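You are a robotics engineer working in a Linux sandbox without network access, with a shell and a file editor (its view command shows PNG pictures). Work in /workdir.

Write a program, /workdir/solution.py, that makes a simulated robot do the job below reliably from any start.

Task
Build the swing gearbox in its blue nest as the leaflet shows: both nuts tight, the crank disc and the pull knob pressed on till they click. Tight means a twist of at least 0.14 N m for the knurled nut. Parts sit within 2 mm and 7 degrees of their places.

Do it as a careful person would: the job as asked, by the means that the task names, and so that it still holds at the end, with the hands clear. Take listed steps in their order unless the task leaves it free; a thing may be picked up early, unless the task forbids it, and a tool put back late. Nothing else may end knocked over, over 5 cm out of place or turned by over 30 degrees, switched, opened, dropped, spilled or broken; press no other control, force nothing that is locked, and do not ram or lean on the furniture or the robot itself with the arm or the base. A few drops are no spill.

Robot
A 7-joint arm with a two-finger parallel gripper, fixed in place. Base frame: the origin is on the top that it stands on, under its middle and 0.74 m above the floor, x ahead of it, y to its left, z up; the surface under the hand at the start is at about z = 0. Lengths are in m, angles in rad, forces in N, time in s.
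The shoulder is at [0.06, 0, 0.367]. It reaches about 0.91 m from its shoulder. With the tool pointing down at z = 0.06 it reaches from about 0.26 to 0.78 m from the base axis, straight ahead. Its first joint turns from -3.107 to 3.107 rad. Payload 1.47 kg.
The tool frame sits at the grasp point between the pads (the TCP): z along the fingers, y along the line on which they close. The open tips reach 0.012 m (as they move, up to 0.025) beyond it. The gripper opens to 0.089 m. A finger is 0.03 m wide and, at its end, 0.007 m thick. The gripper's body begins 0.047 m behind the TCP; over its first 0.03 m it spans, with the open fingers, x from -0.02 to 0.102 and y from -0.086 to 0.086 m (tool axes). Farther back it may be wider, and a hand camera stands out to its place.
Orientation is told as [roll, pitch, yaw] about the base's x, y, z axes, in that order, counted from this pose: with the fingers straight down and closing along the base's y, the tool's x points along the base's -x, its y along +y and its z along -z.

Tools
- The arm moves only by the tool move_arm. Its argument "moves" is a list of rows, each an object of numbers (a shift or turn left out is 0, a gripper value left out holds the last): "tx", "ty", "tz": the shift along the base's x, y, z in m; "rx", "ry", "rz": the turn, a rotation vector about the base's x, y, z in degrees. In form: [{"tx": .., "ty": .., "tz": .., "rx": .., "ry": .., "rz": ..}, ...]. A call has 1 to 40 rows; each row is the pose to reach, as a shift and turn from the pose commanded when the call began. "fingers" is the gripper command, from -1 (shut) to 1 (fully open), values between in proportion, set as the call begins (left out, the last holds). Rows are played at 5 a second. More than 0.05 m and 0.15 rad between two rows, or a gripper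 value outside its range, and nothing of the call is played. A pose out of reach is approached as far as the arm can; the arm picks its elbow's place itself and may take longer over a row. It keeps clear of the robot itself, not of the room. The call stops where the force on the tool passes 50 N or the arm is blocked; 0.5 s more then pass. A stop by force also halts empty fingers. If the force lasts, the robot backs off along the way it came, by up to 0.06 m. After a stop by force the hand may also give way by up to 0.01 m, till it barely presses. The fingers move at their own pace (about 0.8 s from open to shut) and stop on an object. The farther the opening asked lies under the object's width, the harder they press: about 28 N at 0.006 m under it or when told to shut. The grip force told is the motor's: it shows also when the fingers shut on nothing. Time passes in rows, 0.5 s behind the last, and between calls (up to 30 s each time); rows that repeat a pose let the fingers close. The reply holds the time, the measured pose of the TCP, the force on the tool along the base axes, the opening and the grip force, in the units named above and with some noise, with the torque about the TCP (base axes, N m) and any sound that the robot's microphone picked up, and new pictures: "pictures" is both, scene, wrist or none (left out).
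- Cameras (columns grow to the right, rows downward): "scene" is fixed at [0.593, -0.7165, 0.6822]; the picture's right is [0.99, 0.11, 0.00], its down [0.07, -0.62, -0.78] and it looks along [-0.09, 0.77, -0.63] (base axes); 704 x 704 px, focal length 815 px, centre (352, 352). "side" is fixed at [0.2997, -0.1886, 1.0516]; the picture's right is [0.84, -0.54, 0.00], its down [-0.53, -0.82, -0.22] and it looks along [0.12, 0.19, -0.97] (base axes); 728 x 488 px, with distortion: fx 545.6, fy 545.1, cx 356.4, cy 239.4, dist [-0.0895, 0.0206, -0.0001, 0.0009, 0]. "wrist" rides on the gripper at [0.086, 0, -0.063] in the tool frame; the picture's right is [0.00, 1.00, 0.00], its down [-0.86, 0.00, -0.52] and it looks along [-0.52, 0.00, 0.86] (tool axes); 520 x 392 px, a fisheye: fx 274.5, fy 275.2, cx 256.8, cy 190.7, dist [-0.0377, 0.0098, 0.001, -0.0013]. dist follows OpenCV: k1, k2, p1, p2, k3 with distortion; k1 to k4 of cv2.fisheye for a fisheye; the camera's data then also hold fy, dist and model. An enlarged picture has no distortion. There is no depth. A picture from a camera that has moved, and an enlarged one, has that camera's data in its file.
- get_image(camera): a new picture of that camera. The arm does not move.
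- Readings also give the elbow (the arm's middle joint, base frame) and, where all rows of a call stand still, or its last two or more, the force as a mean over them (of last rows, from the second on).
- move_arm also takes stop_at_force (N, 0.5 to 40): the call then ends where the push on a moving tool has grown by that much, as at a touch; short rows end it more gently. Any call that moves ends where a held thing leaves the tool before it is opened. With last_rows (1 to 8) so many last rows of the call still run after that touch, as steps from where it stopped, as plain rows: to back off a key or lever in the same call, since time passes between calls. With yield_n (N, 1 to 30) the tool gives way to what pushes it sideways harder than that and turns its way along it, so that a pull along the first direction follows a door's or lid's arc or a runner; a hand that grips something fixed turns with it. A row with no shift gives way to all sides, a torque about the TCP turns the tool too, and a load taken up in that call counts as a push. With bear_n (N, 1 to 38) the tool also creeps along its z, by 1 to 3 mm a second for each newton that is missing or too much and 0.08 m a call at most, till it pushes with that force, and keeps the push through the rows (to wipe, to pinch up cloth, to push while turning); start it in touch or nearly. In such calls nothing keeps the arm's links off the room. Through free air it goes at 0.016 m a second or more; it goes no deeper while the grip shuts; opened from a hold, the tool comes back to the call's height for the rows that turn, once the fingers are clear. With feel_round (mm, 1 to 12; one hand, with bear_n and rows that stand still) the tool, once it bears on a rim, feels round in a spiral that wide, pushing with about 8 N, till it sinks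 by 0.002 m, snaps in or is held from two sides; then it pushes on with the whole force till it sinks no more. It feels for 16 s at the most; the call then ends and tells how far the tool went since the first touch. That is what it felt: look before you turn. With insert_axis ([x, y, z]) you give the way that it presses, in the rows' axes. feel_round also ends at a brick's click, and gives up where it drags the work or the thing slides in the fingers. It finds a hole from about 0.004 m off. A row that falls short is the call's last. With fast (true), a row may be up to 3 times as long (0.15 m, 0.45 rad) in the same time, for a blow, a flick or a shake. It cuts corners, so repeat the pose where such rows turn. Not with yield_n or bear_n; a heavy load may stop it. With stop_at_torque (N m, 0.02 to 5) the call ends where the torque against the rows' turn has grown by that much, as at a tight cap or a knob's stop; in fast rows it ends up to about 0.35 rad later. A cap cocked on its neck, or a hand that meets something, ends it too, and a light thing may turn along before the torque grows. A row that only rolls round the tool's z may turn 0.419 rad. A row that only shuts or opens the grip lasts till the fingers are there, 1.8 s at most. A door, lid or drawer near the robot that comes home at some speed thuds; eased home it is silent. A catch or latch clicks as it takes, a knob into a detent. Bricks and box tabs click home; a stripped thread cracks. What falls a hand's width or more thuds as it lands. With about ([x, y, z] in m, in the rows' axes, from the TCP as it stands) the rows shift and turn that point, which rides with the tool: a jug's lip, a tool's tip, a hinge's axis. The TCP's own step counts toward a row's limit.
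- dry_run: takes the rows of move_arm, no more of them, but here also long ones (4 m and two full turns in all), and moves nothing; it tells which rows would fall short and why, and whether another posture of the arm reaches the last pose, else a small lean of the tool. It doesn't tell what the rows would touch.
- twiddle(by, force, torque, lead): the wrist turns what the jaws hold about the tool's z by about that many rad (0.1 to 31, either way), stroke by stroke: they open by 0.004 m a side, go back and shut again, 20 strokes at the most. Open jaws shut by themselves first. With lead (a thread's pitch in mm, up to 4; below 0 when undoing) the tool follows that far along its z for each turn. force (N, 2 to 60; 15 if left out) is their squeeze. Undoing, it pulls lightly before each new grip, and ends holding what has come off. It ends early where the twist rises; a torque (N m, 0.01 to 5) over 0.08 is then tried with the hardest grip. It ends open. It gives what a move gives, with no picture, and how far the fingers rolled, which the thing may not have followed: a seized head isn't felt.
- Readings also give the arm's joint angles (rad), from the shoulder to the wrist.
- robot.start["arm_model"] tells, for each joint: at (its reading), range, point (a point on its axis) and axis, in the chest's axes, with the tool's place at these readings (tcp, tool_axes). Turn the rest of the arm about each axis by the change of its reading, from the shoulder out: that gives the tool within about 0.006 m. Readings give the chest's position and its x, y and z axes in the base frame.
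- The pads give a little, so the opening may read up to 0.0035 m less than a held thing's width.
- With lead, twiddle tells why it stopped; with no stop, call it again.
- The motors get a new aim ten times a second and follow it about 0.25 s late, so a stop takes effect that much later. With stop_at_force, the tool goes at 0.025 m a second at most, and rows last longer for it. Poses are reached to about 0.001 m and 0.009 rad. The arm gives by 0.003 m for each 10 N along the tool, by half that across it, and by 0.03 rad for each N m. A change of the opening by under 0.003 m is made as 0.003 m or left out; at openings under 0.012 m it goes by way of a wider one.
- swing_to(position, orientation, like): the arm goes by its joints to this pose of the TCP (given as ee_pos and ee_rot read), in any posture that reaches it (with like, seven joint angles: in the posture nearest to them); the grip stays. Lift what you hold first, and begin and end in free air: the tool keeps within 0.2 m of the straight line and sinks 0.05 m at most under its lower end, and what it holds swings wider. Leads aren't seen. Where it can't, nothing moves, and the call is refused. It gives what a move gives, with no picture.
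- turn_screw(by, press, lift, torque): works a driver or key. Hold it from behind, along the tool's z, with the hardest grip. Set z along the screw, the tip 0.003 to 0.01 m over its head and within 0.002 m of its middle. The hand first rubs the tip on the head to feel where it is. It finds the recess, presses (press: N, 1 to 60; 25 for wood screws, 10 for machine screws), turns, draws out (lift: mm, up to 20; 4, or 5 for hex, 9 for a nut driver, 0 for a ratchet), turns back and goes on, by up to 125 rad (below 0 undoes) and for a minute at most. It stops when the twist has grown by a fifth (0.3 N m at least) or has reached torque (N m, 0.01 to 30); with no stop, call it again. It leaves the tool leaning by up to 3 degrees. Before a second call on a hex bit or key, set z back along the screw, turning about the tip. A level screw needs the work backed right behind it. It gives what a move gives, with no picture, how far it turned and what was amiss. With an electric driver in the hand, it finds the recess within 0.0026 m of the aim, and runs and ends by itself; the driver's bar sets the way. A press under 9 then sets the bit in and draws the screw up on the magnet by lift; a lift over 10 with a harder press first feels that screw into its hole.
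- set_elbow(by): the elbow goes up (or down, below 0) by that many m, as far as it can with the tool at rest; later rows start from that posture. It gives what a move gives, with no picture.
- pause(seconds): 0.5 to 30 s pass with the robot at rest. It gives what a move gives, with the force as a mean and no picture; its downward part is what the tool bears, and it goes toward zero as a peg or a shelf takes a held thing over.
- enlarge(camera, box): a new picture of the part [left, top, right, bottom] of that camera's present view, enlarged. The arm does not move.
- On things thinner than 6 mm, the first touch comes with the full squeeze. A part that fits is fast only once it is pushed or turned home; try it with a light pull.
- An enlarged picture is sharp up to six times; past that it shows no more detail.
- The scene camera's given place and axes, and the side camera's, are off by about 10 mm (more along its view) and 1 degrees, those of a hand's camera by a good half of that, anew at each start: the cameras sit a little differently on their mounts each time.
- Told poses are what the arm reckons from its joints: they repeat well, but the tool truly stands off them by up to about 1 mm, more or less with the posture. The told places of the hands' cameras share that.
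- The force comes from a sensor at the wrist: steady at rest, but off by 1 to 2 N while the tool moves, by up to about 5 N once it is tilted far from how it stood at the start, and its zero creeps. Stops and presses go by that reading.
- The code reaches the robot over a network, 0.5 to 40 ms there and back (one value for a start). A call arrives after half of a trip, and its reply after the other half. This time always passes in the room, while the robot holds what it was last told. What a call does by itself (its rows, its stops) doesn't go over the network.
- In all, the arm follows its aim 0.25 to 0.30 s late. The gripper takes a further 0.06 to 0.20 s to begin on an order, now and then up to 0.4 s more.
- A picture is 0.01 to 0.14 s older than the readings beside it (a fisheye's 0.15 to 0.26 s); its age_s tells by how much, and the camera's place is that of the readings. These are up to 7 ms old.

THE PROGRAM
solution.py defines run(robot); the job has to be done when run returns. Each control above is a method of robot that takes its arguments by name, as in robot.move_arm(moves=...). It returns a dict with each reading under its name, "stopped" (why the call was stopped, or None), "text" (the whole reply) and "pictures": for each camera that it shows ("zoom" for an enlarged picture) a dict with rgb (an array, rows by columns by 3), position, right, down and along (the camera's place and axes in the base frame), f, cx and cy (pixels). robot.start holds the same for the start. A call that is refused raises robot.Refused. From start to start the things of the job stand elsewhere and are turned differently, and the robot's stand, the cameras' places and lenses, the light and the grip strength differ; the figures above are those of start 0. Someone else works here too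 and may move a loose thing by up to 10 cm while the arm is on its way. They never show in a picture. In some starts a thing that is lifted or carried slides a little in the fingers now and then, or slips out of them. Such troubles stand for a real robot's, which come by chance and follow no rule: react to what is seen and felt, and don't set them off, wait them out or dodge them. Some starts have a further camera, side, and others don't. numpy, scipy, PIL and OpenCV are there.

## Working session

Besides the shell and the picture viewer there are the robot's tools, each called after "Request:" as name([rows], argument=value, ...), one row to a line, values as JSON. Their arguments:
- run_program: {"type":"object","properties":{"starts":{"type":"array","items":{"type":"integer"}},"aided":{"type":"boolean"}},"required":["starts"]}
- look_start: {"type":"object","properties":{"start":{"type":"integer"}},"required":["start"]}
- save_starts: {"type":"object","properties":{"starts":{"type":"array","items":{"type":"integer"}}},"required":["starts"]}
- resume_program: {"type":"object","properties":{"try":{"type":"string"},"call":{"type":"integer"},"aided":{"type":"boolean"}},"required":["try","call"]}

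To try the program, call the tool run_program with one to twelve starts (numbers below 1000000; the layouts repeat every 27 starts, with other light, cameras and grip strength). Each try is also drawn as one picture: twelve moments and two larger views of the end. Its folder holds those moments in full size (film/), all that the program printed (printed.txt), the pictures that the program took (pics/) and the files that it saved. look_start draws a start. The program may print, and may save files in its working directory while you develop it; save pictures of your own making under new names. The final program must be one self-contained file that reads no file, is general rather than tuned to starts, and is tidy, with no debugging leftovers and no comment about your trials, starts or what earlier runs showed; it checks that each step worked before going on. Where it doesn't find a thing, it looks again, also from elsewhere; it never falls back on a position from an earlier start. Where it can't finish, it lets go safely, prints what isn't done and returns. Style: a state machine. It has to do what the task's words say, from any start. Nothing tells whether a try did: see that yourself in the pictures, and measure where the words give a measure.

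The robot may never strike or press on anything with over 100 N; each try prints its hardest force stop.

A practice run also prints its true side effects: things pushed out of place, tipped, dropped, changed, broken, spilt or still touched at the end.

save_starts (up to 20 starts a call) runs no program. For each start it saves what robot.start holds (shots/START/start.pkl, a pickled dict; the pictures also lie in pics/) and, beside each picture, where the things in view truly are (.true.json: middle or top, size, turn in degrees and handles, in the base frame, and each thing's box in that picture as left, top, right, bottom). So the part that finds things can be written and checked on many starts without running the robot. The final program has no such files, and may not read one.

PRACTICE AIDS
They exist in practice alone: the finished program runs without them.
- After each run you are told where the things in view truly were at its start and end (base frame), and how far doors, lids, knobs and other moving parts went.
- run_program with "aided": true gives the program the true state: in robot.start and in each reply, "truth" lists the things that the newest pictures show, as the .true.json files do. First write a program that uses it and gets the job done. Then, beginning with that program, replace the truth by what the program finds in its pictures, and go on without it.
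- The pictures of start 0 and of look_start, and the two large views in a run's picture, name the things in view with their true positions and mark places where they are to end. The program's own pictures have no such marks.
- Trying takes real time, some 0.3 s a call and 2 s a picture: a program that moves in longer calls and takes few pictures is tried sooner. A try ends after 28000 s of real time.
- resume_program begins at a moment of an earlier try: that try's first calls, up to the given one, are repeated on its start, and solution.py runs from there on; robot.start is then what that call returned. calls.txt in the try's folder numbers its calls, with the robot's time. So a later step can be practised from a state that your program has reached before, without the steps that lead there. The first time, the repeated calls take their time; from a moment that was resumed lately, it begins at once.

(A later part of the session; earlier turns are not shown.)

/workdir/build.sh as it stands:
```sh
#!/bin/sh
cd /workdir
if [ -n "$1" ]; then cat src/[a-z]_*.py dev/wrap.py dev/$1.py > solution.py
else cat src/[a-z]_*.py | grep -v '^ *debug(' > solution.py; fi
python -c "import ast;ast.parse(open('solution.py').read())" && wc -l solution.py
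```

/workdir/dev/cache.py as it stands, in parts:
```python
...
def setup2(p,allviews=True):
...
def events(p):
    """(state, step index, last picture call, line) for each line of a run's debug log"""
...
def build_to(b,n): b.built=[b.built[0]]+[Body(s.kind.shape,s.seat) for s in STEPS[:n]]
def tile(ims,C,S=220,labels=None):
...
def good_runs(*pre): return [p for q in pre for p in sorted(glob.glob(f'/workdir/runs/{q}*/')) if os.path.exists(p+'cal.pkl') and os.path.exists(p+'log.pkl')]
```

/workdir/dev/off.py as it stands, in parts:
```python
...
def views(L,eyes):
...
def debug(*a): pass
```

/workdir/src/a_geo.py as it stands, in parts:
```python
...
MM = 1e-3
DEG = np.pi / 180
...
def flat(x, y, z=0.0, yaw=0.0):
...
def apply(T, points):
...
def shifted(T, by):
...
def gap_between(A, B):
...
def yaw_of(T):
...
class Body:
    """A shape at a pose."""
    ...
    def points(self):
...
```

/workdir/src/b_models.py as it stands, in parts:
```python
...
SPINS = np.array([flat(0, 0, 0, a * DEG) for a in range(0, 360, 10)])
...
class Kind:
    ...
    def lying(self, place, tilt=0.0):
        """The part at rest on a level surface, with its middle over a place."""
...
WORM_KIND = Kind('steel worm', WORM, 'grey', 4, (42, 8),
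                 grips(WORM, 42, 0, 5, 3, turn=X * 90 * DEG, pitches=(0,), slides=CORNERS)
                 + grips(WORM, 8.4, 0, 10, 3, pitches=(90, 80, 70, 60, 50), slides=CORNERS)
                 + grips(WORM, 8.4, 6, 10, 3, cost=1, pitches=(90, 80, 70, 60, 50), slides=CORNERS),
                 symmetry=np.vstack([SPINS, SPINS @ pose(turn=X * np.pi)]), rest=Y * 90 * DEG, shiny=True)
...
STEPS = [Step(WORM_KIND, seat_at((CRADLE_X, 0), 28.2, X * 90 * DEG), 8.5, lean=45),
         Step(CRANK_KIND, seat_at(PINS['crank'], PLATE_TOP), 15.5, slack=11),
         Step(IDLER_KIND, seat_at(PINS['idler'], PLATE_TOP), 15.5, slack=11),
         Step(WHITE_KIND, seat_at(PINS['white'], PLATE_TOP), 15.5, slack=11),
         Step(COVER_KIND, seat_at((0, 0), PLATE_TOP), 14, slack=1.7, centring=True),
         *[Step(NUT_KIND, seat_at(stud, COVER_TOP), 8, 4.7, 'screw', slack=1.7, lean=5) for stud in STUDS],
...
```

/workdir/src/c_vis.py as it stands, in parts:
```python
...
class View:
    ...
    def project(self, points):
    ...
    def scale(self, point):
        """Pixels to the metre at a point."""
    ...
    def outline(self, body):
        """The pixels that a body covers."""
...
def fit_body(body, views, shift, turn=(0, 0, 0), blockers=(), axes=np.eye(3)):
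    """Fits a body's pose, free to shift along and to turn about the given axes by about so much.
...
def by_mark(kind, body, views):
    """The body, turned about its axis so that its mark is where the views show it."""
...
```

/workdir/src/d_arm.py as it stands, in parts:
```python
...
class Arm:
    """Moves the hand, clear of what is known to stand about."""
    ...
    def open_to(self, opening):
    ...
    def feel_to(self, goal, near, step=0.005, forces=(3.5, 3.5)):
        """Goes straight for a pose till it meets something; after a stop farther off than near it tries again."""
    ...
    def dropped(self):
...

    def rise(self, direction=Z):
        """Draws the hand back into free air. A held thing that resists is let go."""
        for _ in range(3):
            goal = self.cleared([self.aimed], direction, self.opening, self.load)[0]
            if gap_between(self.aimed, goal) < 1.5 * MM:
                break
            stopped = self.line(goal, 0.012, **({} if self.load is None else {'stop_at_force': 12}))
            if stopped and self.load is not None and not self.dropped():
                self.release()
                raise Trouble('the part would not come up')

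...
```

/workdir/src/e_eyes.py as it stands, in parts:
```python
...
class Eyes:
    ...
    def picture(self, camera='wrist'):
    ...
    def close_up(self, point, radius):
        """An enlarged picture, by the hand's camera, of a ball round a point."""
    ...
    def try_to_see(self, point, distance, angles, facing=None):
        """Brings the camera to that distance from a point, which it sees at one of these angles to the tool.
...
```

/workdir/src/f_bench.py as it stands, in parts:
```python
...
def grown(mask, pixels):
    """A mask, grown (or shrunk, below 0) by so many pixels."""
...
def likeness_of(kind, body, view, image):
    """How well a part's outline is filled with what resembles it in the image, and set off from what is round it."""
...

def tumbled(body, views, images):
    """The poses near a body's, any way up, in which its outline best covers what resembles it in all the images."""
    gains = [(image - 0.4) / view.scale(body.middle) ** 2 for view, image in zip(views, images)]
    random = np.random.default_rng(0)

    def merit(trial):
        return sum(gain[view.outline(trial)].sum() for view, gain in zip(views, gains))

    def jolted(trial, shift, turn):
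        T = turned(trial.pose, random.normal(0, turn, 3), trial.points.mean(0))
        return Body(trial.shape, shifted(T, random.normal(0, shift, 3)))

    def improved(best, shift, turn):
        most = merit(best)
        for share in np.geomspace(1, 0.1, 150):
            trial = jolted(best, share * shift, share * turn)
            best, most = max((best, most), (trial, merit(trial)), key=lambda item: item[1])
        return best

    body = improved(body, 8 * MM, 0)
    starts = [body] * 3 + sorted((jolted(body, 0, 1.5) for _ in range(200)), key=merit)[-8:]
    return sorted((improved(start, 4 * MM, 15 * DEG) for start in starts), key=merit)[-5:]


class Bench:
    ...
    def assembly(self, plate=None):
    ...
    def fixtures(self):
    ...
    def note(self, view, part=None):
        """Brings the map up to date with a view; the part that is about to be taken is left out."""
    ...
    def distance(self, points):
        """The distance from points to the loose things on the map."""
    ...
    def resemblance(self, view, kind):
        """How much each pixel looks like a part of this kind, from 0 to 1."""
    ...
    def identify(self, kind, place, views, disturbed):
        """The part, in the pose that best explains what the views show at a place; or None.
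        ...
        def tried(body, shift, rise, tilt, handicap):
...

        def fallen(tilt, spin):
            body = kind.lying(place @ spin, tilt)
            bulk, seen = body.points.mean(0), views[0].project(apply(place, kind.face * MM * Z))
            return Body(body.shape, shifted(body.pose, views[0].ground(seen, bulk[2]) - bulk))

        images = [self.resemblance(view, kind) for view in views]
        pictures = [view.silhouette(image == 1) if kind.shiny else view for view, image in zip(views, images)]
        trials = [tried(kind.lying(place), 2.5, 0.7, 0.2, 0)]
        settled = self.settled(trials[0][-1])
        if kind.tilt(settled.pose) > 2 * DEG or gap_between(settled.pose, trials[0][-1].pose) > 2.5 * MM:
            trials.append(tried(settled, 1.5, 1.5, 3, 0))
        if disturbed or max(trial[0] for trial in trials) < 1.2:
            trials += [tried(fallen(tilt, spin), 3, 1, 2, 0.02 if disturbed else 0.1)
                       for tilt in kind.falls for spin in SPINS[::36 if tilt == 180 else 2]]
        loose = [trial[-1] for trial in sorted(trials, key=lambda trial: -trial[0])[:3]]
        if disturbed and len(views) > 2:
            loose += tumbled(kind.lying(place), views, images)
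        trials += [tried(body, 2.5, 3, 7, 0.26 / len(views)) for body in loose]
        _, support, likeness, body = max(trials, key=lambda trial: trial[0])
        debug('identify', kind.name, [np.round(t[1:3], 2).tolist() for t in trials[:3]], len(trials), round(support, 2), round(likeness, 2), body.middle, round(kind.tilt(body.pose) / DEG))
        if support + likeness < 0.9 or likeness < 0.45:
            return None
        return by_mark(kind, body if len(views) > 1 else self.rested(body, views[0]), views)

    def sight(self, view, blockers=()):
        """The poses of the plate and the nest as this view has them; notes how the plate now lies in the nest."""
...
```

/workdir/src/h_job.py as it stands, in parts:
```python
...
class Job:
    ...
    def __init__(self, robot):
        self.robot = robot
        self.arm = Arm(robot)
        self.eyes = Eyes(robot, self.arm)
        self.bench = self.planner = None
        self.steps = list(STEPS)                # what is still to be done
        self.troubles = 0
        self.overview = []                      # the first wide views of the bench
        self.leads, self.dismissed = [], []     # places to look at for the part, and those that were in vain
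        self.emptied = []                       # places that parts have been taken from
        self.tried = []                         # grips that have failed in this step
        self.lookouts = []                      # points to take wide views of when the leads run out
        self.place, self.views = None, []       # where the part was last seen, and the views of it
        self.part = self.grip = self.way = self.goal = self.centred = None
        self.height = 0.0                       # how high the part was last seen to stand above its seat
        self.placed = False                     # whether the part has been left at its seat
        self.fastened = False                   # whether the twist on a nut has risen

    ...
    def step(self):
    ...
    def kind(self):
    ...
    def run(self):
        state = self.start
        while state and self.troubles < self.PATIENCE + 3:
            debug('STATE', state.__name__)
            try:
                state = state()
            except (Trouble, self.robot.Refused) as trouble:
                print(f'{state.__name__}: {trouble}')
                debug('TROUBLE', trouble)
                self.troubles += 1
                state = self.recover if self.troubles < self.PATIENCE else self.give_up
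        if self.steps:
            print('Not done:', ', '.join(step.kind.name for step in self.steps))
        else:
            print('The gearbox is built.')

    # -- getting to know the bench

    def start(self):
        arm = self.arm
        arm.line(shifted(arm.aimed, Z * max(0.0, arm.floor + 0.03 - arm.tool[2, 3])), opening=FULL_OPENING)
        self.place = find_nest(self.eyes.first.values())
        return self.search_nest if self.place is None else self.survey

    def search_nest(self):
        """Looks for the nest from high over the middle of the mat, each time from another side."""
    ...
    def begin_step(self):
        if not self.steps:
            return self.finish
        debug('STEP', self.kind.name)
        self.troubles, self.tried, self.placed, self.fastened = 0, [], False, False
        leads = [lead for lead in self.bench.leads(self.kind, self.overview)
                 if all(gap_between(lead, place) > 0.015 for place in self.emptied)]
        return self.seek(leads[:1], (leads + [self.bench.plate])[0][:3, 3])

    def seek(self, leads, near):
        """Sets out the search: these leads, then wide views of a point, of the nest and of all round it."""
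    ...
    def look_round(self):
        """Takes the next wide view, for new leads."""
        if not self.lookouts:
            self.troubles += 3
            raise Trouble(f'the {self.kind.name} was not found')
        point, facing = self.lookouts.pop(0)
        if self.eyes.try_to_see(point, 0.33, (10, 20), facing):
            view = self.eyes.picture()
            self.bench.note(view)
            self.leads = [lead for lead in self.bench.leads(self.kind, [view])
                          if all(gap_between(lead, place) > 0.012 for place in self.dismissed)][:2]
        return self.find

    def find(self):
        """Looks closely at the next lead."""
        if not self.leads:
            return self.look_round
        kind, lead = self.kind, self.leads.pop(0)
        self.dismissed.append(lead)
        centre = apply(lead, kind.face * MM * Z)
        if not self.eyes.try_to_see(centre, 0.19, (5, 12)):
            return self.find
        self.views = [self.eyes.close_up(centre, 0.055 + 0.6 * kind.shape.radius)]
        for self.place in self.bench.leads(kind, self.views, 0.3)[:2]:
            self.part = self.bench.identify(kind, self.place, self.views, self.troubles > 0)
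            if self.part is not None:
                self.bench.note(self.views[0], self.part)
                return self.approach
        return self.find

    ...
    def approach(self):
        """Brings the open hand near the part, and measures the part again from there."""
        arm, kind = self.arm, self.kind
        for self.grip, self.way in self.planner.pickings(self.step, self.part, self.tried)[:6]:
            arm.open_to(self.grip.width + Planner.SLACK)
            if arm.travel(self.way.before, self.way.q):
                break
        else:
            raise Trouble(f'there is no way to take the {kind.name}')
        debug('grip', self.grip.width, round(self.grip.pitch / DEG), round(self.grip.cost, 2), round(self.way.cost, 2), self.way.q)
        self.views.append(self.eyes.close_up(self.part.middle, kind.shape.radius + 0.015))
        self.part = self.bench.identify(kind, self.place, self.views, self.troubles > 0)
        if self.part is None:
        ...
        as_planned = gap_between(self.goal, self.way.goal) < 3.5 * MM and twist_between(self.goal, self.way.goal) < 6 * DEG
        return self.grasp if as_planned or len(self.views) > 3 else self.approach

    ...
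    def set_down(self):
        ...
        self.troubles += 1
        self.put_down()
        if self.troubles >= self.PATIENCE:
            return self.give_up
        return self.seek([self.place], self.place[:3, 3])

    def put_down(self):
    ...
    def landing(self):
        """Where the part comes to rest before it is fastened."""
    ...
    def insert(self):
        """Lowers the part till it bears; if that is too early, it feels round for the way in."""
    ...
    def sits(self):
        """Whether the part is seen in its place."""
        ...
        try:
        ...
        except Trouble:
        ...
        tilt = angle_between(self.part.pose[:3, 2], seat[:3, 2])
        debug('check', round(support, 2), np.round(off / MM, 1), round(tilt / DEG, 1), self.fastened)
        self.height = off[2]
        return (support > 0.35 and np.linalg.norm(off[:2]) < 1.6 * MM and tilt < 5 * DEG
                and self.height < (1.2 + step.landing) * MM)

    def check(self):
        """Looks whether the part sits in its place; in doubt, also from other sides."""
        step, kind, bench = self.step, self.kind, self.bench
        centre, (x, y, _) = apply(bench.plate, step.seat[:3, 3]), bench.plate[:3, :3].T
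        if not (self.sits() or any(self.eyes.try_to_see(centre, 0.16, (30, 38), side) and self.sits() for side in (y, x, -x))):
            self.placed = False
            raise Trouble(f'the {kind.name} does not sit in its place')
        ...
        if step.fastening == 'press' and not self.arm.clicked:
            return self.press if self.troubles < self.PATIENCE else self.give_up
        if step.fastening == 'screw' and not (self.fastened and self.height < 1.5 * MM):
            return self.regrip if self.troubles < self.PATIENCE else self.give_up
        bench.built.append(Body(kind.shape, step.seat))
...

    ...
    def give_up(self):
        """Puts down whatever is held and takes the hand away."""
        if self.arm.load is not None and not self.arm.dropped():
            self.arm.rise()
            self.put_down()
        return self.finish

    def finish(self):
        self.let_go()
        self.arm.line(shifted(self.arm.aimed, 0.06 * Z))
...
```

View /workdir/view/s.png

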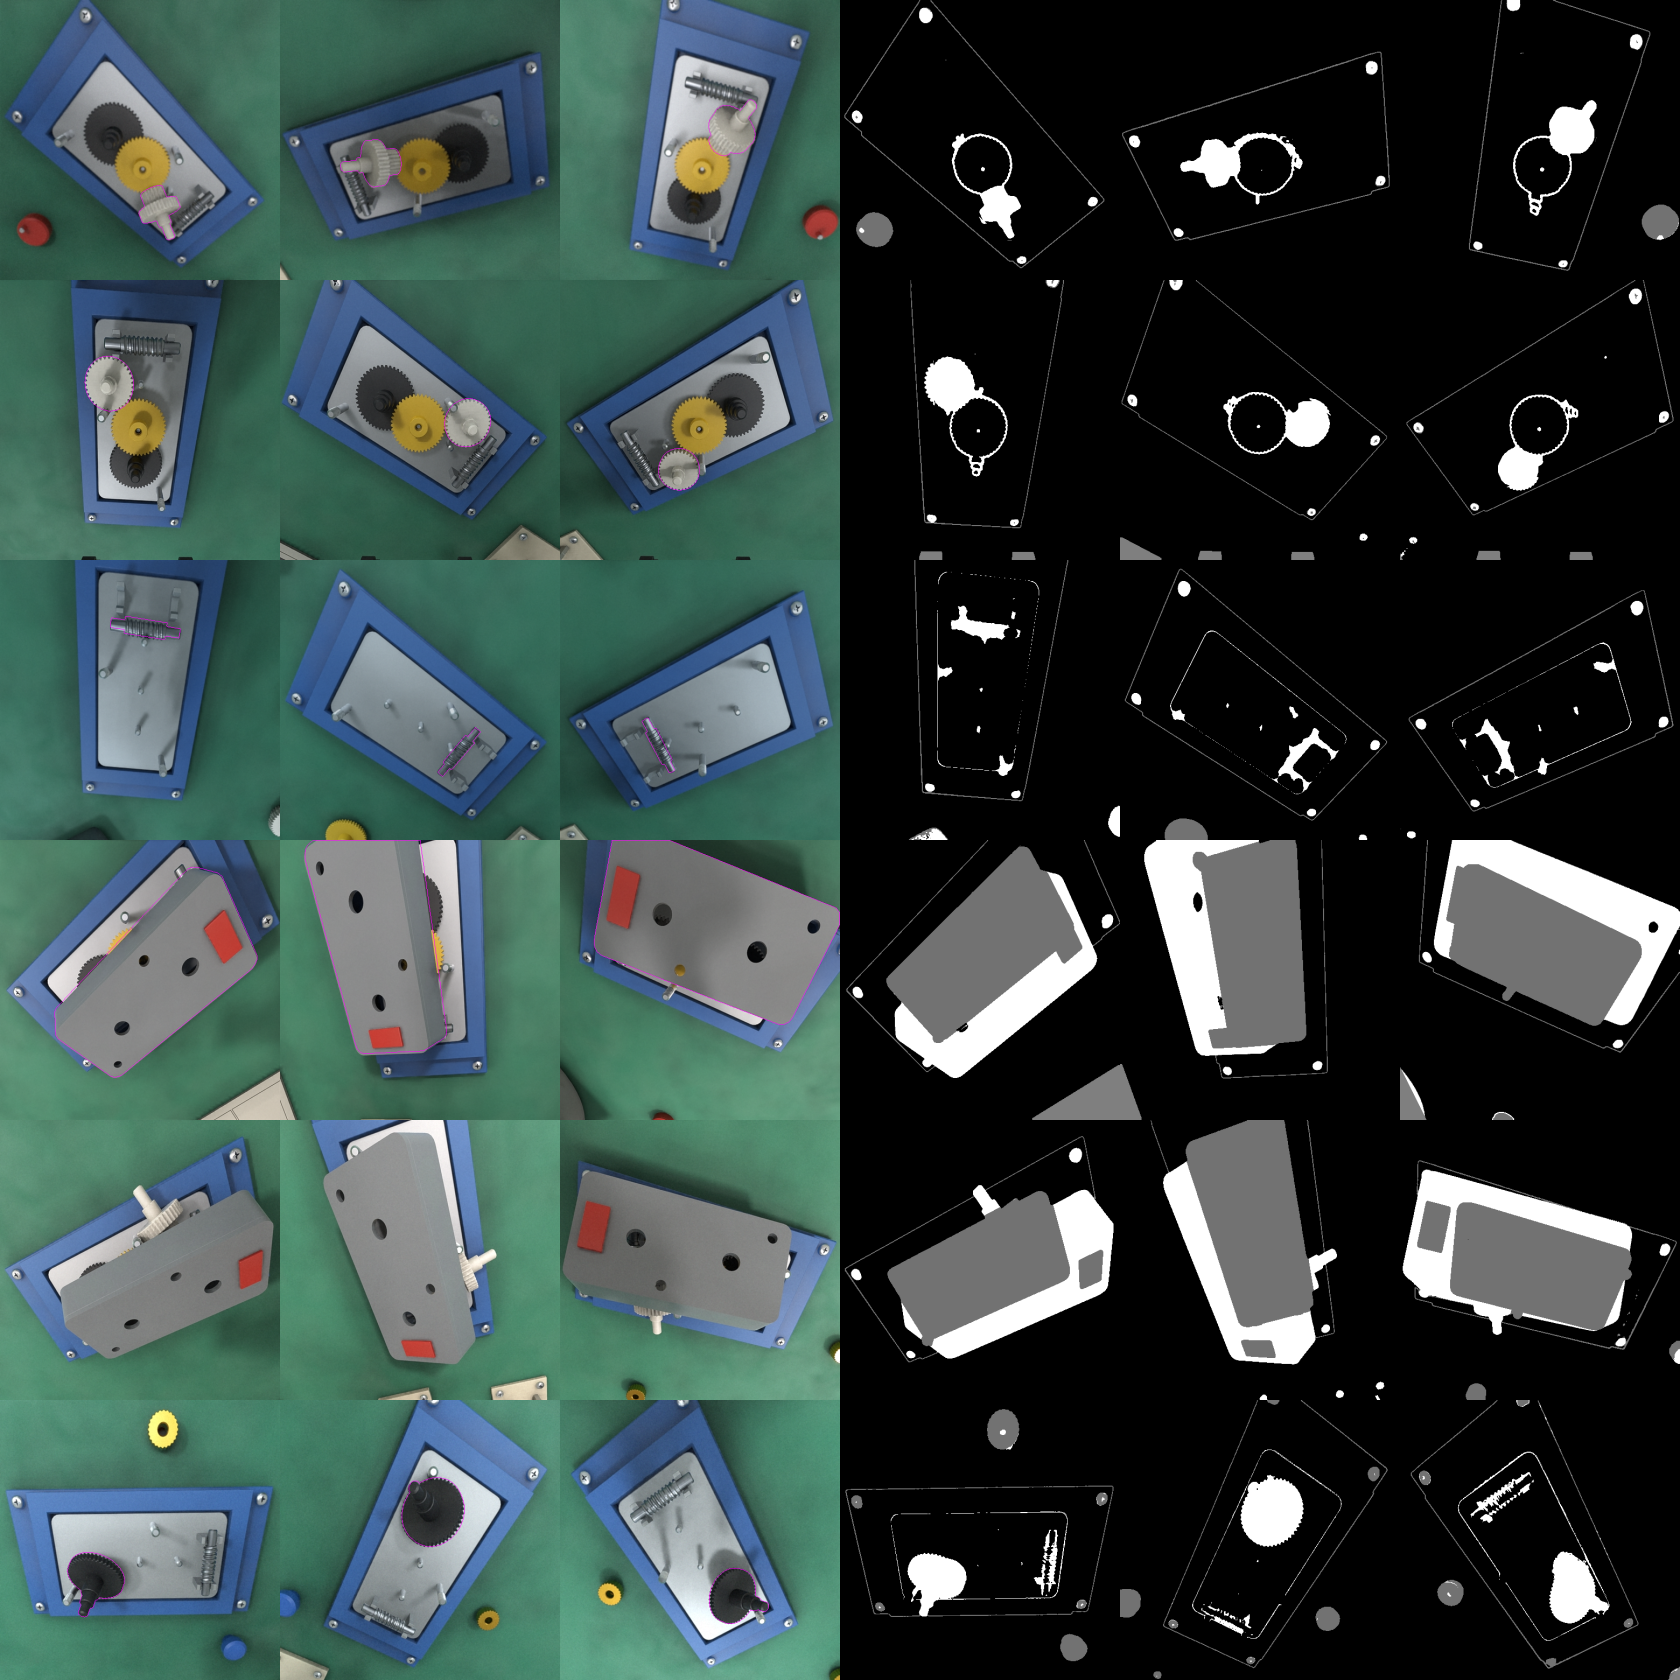

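```bash
cd /workdir && cat > /tmp/e.py <<'E'
import sys; sys.path.insert(0,'dev'); from sub import sub
sub('f_bench.py',[("""        def fallen(tilt, spin):
            body = kind.lying(place @ spin, tilt)
            bulk, seen = body.points.mean(0), views[0].project(apply(place, kind.face * MM * Z))
""","""        def in_sight(spot, tilt):
            \"\"\"The part at rest as on that spot, but moved level into the first view's line of sight of the place.\"\"\"
            body = kind.lying(spot, tilt)
            bulk, seen = body.points.mean(0), views[0].project(np.r_[place[:2, 3], kind.face * MM])
"""),
("tried(fallen(tilt, spin), 3,","tried(in_sight(place @ spin, tilt), 3,"),
("""            loose += tumbled(kind.lying(place), views, images)
""","""            loose += tumbled([in_sight(flat(0, 0, z * MM, yaw_of(place)), 0) for z in range(0, 50, 5)], views, images)
"""),
("""def tumbled(body, views, images):
    \"\"\"The poses near a body's, any way up, in which its outline best covers what resembles it in all the images.\"\"\"
    gains = [(image - 0.4) / view.scale(body.middle) ** 2""","""def tumbled(guesses, views, images):
    \"\"\"A part near the best of the guesses, any way up, so that its outline covers what resembles it in the images.\"\"\"
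    gains = [(image - 0.4) / view.scale(guesses[0].middle) ** 2"""),
("    body = improved(body, 8 * MM, 0)","    body = improved(max(guesses, key=merit), 8 * MM, 0)"),
("support + likeness < 0.9 or likeness < 0.45:","support + likeness < 0.9 or support + 3 * likeness < 1.8:"),
])
sub('h_job.py',[("""        if not self.eyes.try_to_see(centre, 0.19, (5, 12)):
            return self.find
        self.views = [self.eyes.close_up(centre, 0.055 + 0.6 * kind.shape.radius)]
        for self.place in self.bench.leads(kind, self.views, 0.3)[:2]:
            self.part = self.bench.identify(kind, self.place, self.views, self.troubles > 0)
            if self.part is not None:
                self.bench.note(self.views[0], self.part)
                return self.approach
""","""        cramped = min(body.distance(centre) for body in self.bench.fixtures()) < kind.shape.radius
        sides = SPINS[::12, :3, 0] if self.troubles > (0 if cramped else 2) else [None]
        self.views = [self.eyes.close_up(centre, 0.055 + 0.6 * kind.shape.radius)
                      for side in sides if self.eyes.try_to_see(centre, 0.19, (5, 12), side)]
        for self.place in self.views and self.bench.leads(kind, self.views[:1], 0.3)[:2]:
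            self.part, self.approaches = self.bench.identify(kind, self.place, self.views, self.troubles > 0), 0
            if self.part is not None:
                self.bench.note(self.views[0], self.part)
                self.arm.floor = max(Arm.CLUTTER, self.part.points[:, 2].max() + 3 * MM)
                return self.approach
"""),
('''        """Looks closely at the next lead."""''','''        """Looks closely at the next lead; from three sides if the part may have fallen against something."""'''),
("""        return self.grasp if as_planned or len(self.views) > 3 else self.approach""","""        self.approaches += 1
        return self.grasp if as_planned or self.approaches > 2 else self.approach"""),
("""        self.part = self.grip = self.way""","""        self.approaches = 0                     # how often the hand has been brought near it since
        self.part = self.grip = self.way"""),
("""        leads = [lead for lead in self.bench.leads(self.kind, self.overview)
                 if all(gap_between(lead, place) > 0.015 for place in self.emptied)]
""","""        plate = self.bench.assembly()[0]
        leads = [lead for lead in self.bench.leads(self.kind, self.overview) if plate.distance(lead[:3, 3]) > 3 * MM
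                 and all(gap_between(lead, place) > 0.015 for place in self.emptied)]
"""),
])
E
python /tmp/e.py; cat > dev/t_check.py <<'E'
from dev.cache import *
from multiprocessing import Pool
import collections
def one(p):
    j,V=setup2(p); b=j.bench; out=[]
    for st,n,c,l in events(p):
        if l.startswith('check'):
            build_to(b,n); step=STEPS[n]; kind=step.kind; v=V(c)
            try: plate,_=b.sight(v,[Body(kind.shape,b.plate@step.seat)])
            except Trouble: continue
            seat=plate@step.seat
            part,s=fit_body(by_mark(kind,Body(kind.shape,seat),[v]),[v],np.array([0.4,0.4,2])*MM,np.array([1.5]*3)*DEG,b.assembly(plate))
            im=b.resemblance(v,kind); ins=grown(v.outline(part),-2); vis=ins&(im!=0.5)
            ts=[t for t in v.truth if KN.get(t['name']) is kind]
            ok=any(np.linalg.norm(t['centre']-Body(kind.shape,seat).middle)<3.5*MM for t in ts)
            out.append((kind.name,ok,round(s,2),round(float(likeness_of(kind,part,v,im)),2),round(float(im[vis].mean()),2),round(vis.sum()/ins.sum(),2),p[-13:-1],c))
    return out
if __name__=='__main__':
    with Pool(2) as P: res=sum(P.map(one,good_runs(*sys.argv[1:]),1),[])
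    G=collections.defaultdict(list)
    for r in res: G[r[:2]].append(r[2:])
    for k,v in sorted(G.items()):
        a=np.array([x[:4] for x in v]); print(k,len(v),'min',a.min(0),'med',np.median(a,0),'max',a.max(0),'sum',np.round(np.sort(a[:,0]+a[:,1])[[0,-1]],2), sorted(v,key=lambda x:x[0]+x[1])[0 if k[1] else -1][4:])
E
./py -m dev.t_check 017 019 022
```

```text
('black crank gear', False) 4 min [0.17 0.12 0.5  0.74] med [0.21 0.35 0.76 0.76] max [0.22 0.48 0.88 0.97] sum [0.34 0.69] ('/022_start12', 71)
('black crank gear', True) 14 min [0.52 0.64 1.   0.83] med [0.64 0.9  1.   0.99] max [0.72 0.94 1.   1.  ] sum [1.23 1.64] ('s/019_start4', 62)
('cover', True) 10 min [0.58 0.46 0.54 0.83] med [0.81 0.55 0.56 1.  ] max [0.83 0.57 0.59 1.  ] sum [1.04 1.39] ('s/022_start3', 232)
('crank disc', True) 16 min [0.66 0.22 0.55 0.46] med [0.76 0.74 0.96 0.8 ] max [0.94 0.97 1.   1.  ] sum [0.96 1.73] ('s/019_start4', 287)
('knurled nut', True) 16 min [0.88 0.92 0.96 1.  ] med [0.91 0.96 0.98 1.  ] max [0.94 0.98 1.   1.  ] sum [1.82 1.9 ] ('019_start100', 254)
('pull knob', True) 16 min [0.67 0.32 0.97 0.07] med [0.76 0.66 0.99 0.56] max [0.91 0.98 1.   1.  ] sum [1.1  1.73] ('/019_start94', 276)
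('steel worm', False) 4 min [ 0.24 -0.03  0.03  1.  ] med [0.29 0.   0.09 1.  ] max [0.33 0.05 0.14 1.  ] sum [0.26 0.31] ('/022_start14', 34)
('steel worm', True) 21 min [0.57 0.33 0.75 1.  ] med [0.66 0.69 0.94 1.  ] max [0.78 0.84 1.   1.  ] sum [0.94 1.62] ('/019_start89', 112)
('white gear', False) 16 min [ 0.15 -0.08  0.03  0.38] med [0.27 0.06 0.15 0.55] max [0.42 0.36 0.72 1.  ] sum [0.11 0.55] ('s/022_start2', 124)
('white gear', True) 10 min [0.42 0.57 0.94 0.79] med [0.57 0.79 0.99 0.94] max [0.7  0.91 1.   1.  ] sum [1.11 1.54] ('/019_start89', 181)
('yellow idler gear', False) 4 min [0.16 0.07 0.27 0.53] med [0.24 0.21 0.63 0.63] max [0.32 0.39 0.78 0.89] sum [0.33 0.71] ('s/022_start5', 116)
('yellow idler gear', True) 14 min [0.54 0.56 0.97 0.78] med [0.66 0.98 1.   1.  ] max [0.7  0.99 1.   1.  ] sum [1.15 1.66] ('s/022_start2', 94)
```

```bash
cd /workdir && cat > /tmp/e.py <<'E'
import sys; sys.path.insert(0,'dev'); from sub import sub
sub('h_job.py',[("""        state = self.start
        while state and self.troubles < self.PATIENCE + 3:
""","""        state, endings = self.start, {self.give_up: self.lower, self.lower: self.finish, self.finish: None}
        while state:
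"""),
("except (Trouble, self.robot.Refused) as trouble:","except (Trouble, self.robot.Refused, ValueError) as trouble:"),
("                state = self.recover if self.troubles < self.PATIENCE else self.give_up\n","                state = endings.get(state, self.unless_hopeless(self.recover))\n"),
("""    # -- getting to know the bench
""","""    def unless_hopeless(self, state):
        return state if self.troubles < self.PATIENCE else self.give_up

    # -- getting to know the bench
"""),
("""            view = self.eyes.picture()
            self.bench.note(view)
            self.leads = [lead for lead in self.bench.leads(self.kind, [view])
                          if all(gap_between(lead, place) > 0.012 for place in self.dismissed)][:2]
        return self.find
""","""            close, wide = self.eyes.close_up(point, 0.11), self.eyes.picture()
            self.bench.note(wide)
            for view in (close, wide):
                self.leads += [lead for lead in self.bench.leads(self.kind, [view])
                               if all(gap_between(lead, place) > 0.012 for place in self.dismissed + self.leads)][:2]
        return self.find
"""),
("""        self.put_down()
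        if self.troubles >= self.PATIENCE:
            return self.give_up
        return self.seek([self.place], self.place[:3, 3])
""","""        self.put_down()
        return self.unless_hopeless(self.seek([self.place], self.place[:3, 3]))
"""),
("""        debug('check', round(support, 2), np.round(off / MM, 1), round(tilt / DEG, 1), self.fastened)
        self.height = off[2]
        return (support > 0.35 and np.linalg.norm(off[:2]) < 1.6 * MM and tilt < 5 * DEG
""","""        likeness = likeness_of(kind, self.part, view, bench.resemblance(view, kind))
        debug('check', round(support, 2), round(likeness, 2), np.round(off / MM, 1), round(tilt / DEG, 1), self.fastened)
        self.height = off[2]
        return (support > max(0.35, 0.9 - likeness) and np.linalg.norm(off[:2]) < 1.6 * MM and tilt < 5 * DEG
"""),
("""    def check(self):
        \"\"\"Looks whether the part sits in its place; in doubt, also from other sides.\"\"\"
        step, kind, bench = self.step, self.kind, self.bench
        centre, (x, y, _) = apply(bench.plate, step.seat[:3, 3]), bench.plate[:3, :3].T
        if not (self.sits() or any(self.eyes.try_to_see(centre, 0.16, (30, 38), side) and self.sits() for side in (y, x, -x))):
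""","""    def sits_seen_from(self, side):
        self.arm.open_to(0.06)
        return self.eyes.try_to_see(self.landing()[:3, 3], 0.16, (30, 38), side) and self.sits()

    def check(self):
        \"\"\"Looks whether the part sits in its place; in doubt, also from other sides.\"\"\"
        step, kind, bench = self.step, self.kind, self.bench
        if not (self.sits() or any(self.sits_seen_from(bench.plate[:3, :3] @ side) for side in (Y, X, -X))):
"""),
("return self.press if self.troubles < self.PATIENCE else self.give_up","return self.unless_hopeless(self.press)"),
("return self.regrip if self.troubles < self.PATIENCE else self.give_up","return self.unless_hopeless(self.regrip)"),
("""        if not self.steps:
            return None
        if arm.load is not None and not arm.dropped():
""","""        if arm.holds():
"""),
("""        \"\"\"Puts down whatever is held and takes the hand away.\"\"\"
        if self.arm.load is not None and not self.arm.dropped():
            self.arm.rise()
            self.put_down()
        return self.finish

    def finish(self):
""","""        \"\"\"Puts whatever is held down on a free spot.\"\"\"
        if self.arm.holds():
            self.arm.rise()
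            self.put_down()
        return self.finish

    def lower(self):
        \"\"\"Lowers whatever is held just where it is, till it bears on something.\"\"\"
        if self.arm.holds():
            self.arm.feel_to(shifted(self.arm.aimed, -Z * self.arm.aimed[2, 3]), np.inf)
        return self.finish

    def finish(self):
        \"\"\"Takes the hand away.\"\"\"
"""),
])
sub('d_arm.py',[("""    def rise(self, direction=Z):""","""    def holds(self):
        return self.load is not None and not self.dropped()

    def rise(self, direction=Z):""")])
E
python /tmp/e.py; ./build.sh r3; ./py -m dev.t_reg 019
```

```text
1945 solution.py
191
019_start87/ 280 pull knob v2 n41 s0.43 l0.00 t0/180 d[ 25.13 -71.01   0.29] NONE
019_start87/ 286 pull knob v1 n4 s0.82 l1.00 t4/180 d[-0.75  0.67 -6.4 ] BAD
019_start87/ 301 pull knob no lead/truth 1 0
019_start87/ 305 pull knob no lead/truth 1 0
019_start92/ 42 steel worm v2 n2 s0.55 l0.66 t0/176 d[0.52 1.15 0.42] weak
019_start92/ 91 steel worm v2 n2 s0.54 l0.66 t0/176 d[0.29 1.36 0.48] weak
19_start101/ 15 steel worm v1 n2 s0.37 l0.37 t0/176 d[ 47.4  -55.76   0.34] NONE
19_start101/ 19 steel worm v2 n2 s0.37 l0.00 t0/176 d[ 47.44 -55.79   0.34] NONE
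```

```bash
cd /workdir && grep -n "identify\|TROUBLE\|^grip" runs/019_start87/debug.txt | tail -14 | cut -c1-170; grep -n "identify\|TROUBLE\|^grip" runs/019_start101/debug.txt | head -4 | cut -c1-170; ./py - <<'E'
from dev.cache import *
j,V=setup2(R('019_start101')); v=V(15); b=j.bench
print([l[:3,3] for l in b.leads(WORM_KIND,[v],0.3)], [l[:3,3] for l in b.leads(WORM_KIND,j.overview)])
ims=[v.rgb,b.resemblance(v,WORM_KIND)*255]
j,V=setup2(R('019_start87'))
ims+=[V(c).rgb for c in (286,301)]
tile(ims,4,400)
E
```

```text
393:identify pull knob [[0.45, 0.74], [0.51, 0.83], [0.3, 0.79]] 42 0.77 0.99 [0.365 0.058 0.01 ] 179
401:TROUBLE the pull knob slipped out of the fingers
411:identify pull knob [[0.71, 0.99], [0.83, 1.0], [0.29, 0.74]] 42 0.8 1.0 [0.363 0.058 0.01 ] 179
415:grip 0.019 135 5.4 19.96 [-0.151  1.154 -0.046  1.402 -2.761 -1.338  0.203]
417:identify pull knob [[0.47, 0.74], [0.58, 0.94], [0.3, 0.79]] 42 0.78 0.98 [0.363 0.058 0.01 ] 179
436:identify pull knob [[0.3, 0.82], [0.29, 0.68], [0.24, 0.71]] 41 0.65 1.0 [ 0.424 -0.047  0.009] 90
443:grip 0.019 45 1.9 14.16 [ 0.588  0.453 -0.203  2.449 -1.056  0.803  2.773]
445:identify pull knob [[0.29, 0.76], [0.23, 0.66], [0.21, 0.73]] 41 0.7 0.97 [ 0.424 -0.046  0.009] 90
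466:identify pull knob [[0.85, 1.0], [0.35, 0.82], [0.32, 0.85]] 41 0.85 1.0 [ 0.45  -0.047  0.01 ] 0
469:grip 0.019 0 0.0 1.92 [-0.119  0.345 -0.001  2.52  -0.001  0.276  1.562]
471:identify pull knob [[0.81, 1.0], [0.3, 0.85], [0.26, 0.8]] 41 0.81 1.0 [ 0.45  -0.047  0.01 ] 0
516:identify crank disc [[0.75, 0.98], [0.8, 0.98]] 2 0.75 0.98 [ 0.397 -0.353  0.009] 0
520:grip 0.025 0 0.57 2.0 [-0.951  0.94   0.255  1.428  2.855 -0.811  0.785]
522:identify crank disc [[0.83, 0.9], [0.83, 0.91]] 2 0.83 0.9 [ 0.398 -0.354  0.009] 0
18:identify steel worm [[0.37, 0.37], [0.4, 0.45]] 2 0.37 0.37 [ 0.286 -0.344  0.004] 0
19:identify steel worm [[0.9, 0.82], [0.93, 0.82]] 2 0.9 0.82 [ 0.238 -0.287  0.004] 0
23:grip 0.042 0 0.19 0.39 [-1.017  0.254 -0.     2.709 -0.001  0.178 -1.272]
25:identify steel worm [[0.74, 0.8], [0.74, 0.8]] 2 0.74 0.8 [ 0.237 -0.287  0.005] 0
[array([ 0.29, -0.35,  0.  ]), array([ 0.24, -0.29,  0.  ]), array([ 0.28, -0.38,  0.  ])] [array([ 0.24, -0.29,  0.  ]), array([0.18, 0.13, 0.  ]), array([ 0.37, -0.42,  0.  ]), array([ 0.78, -0.28,  0.  ])]
```

View /workdir/view/s.png

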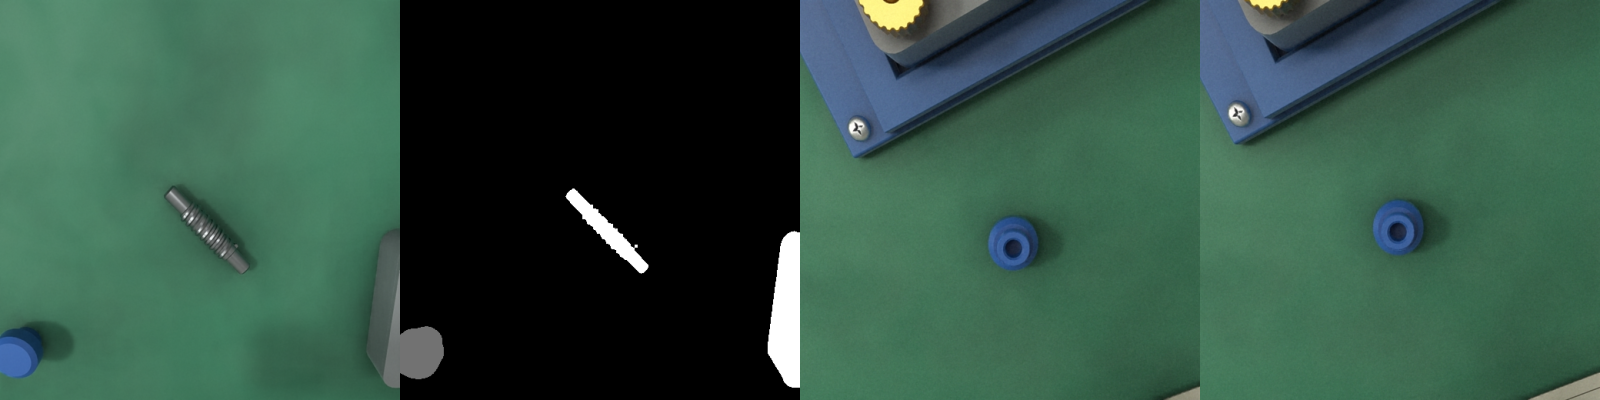

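```bash
cd /workdir && cat > /tmp/e.py <<'E'
import sys; sys.path.insert(0,'dev'); from sub import sub
sub('h_job.py',[("""        for self.place in self.views and self.bench.leads(kind, self.views[:1], 0.3)[:2]:
""","""        places = self.bench.leads(kind, self.views[:1], 0.3)[:3] if self.views else []
        for self.place in sorted(places, key=lambda place: gap_between(place, lead)):
""")])
E
python /tmp/e.py; ./build.sh r3
```

```text
1946 solution.py
```

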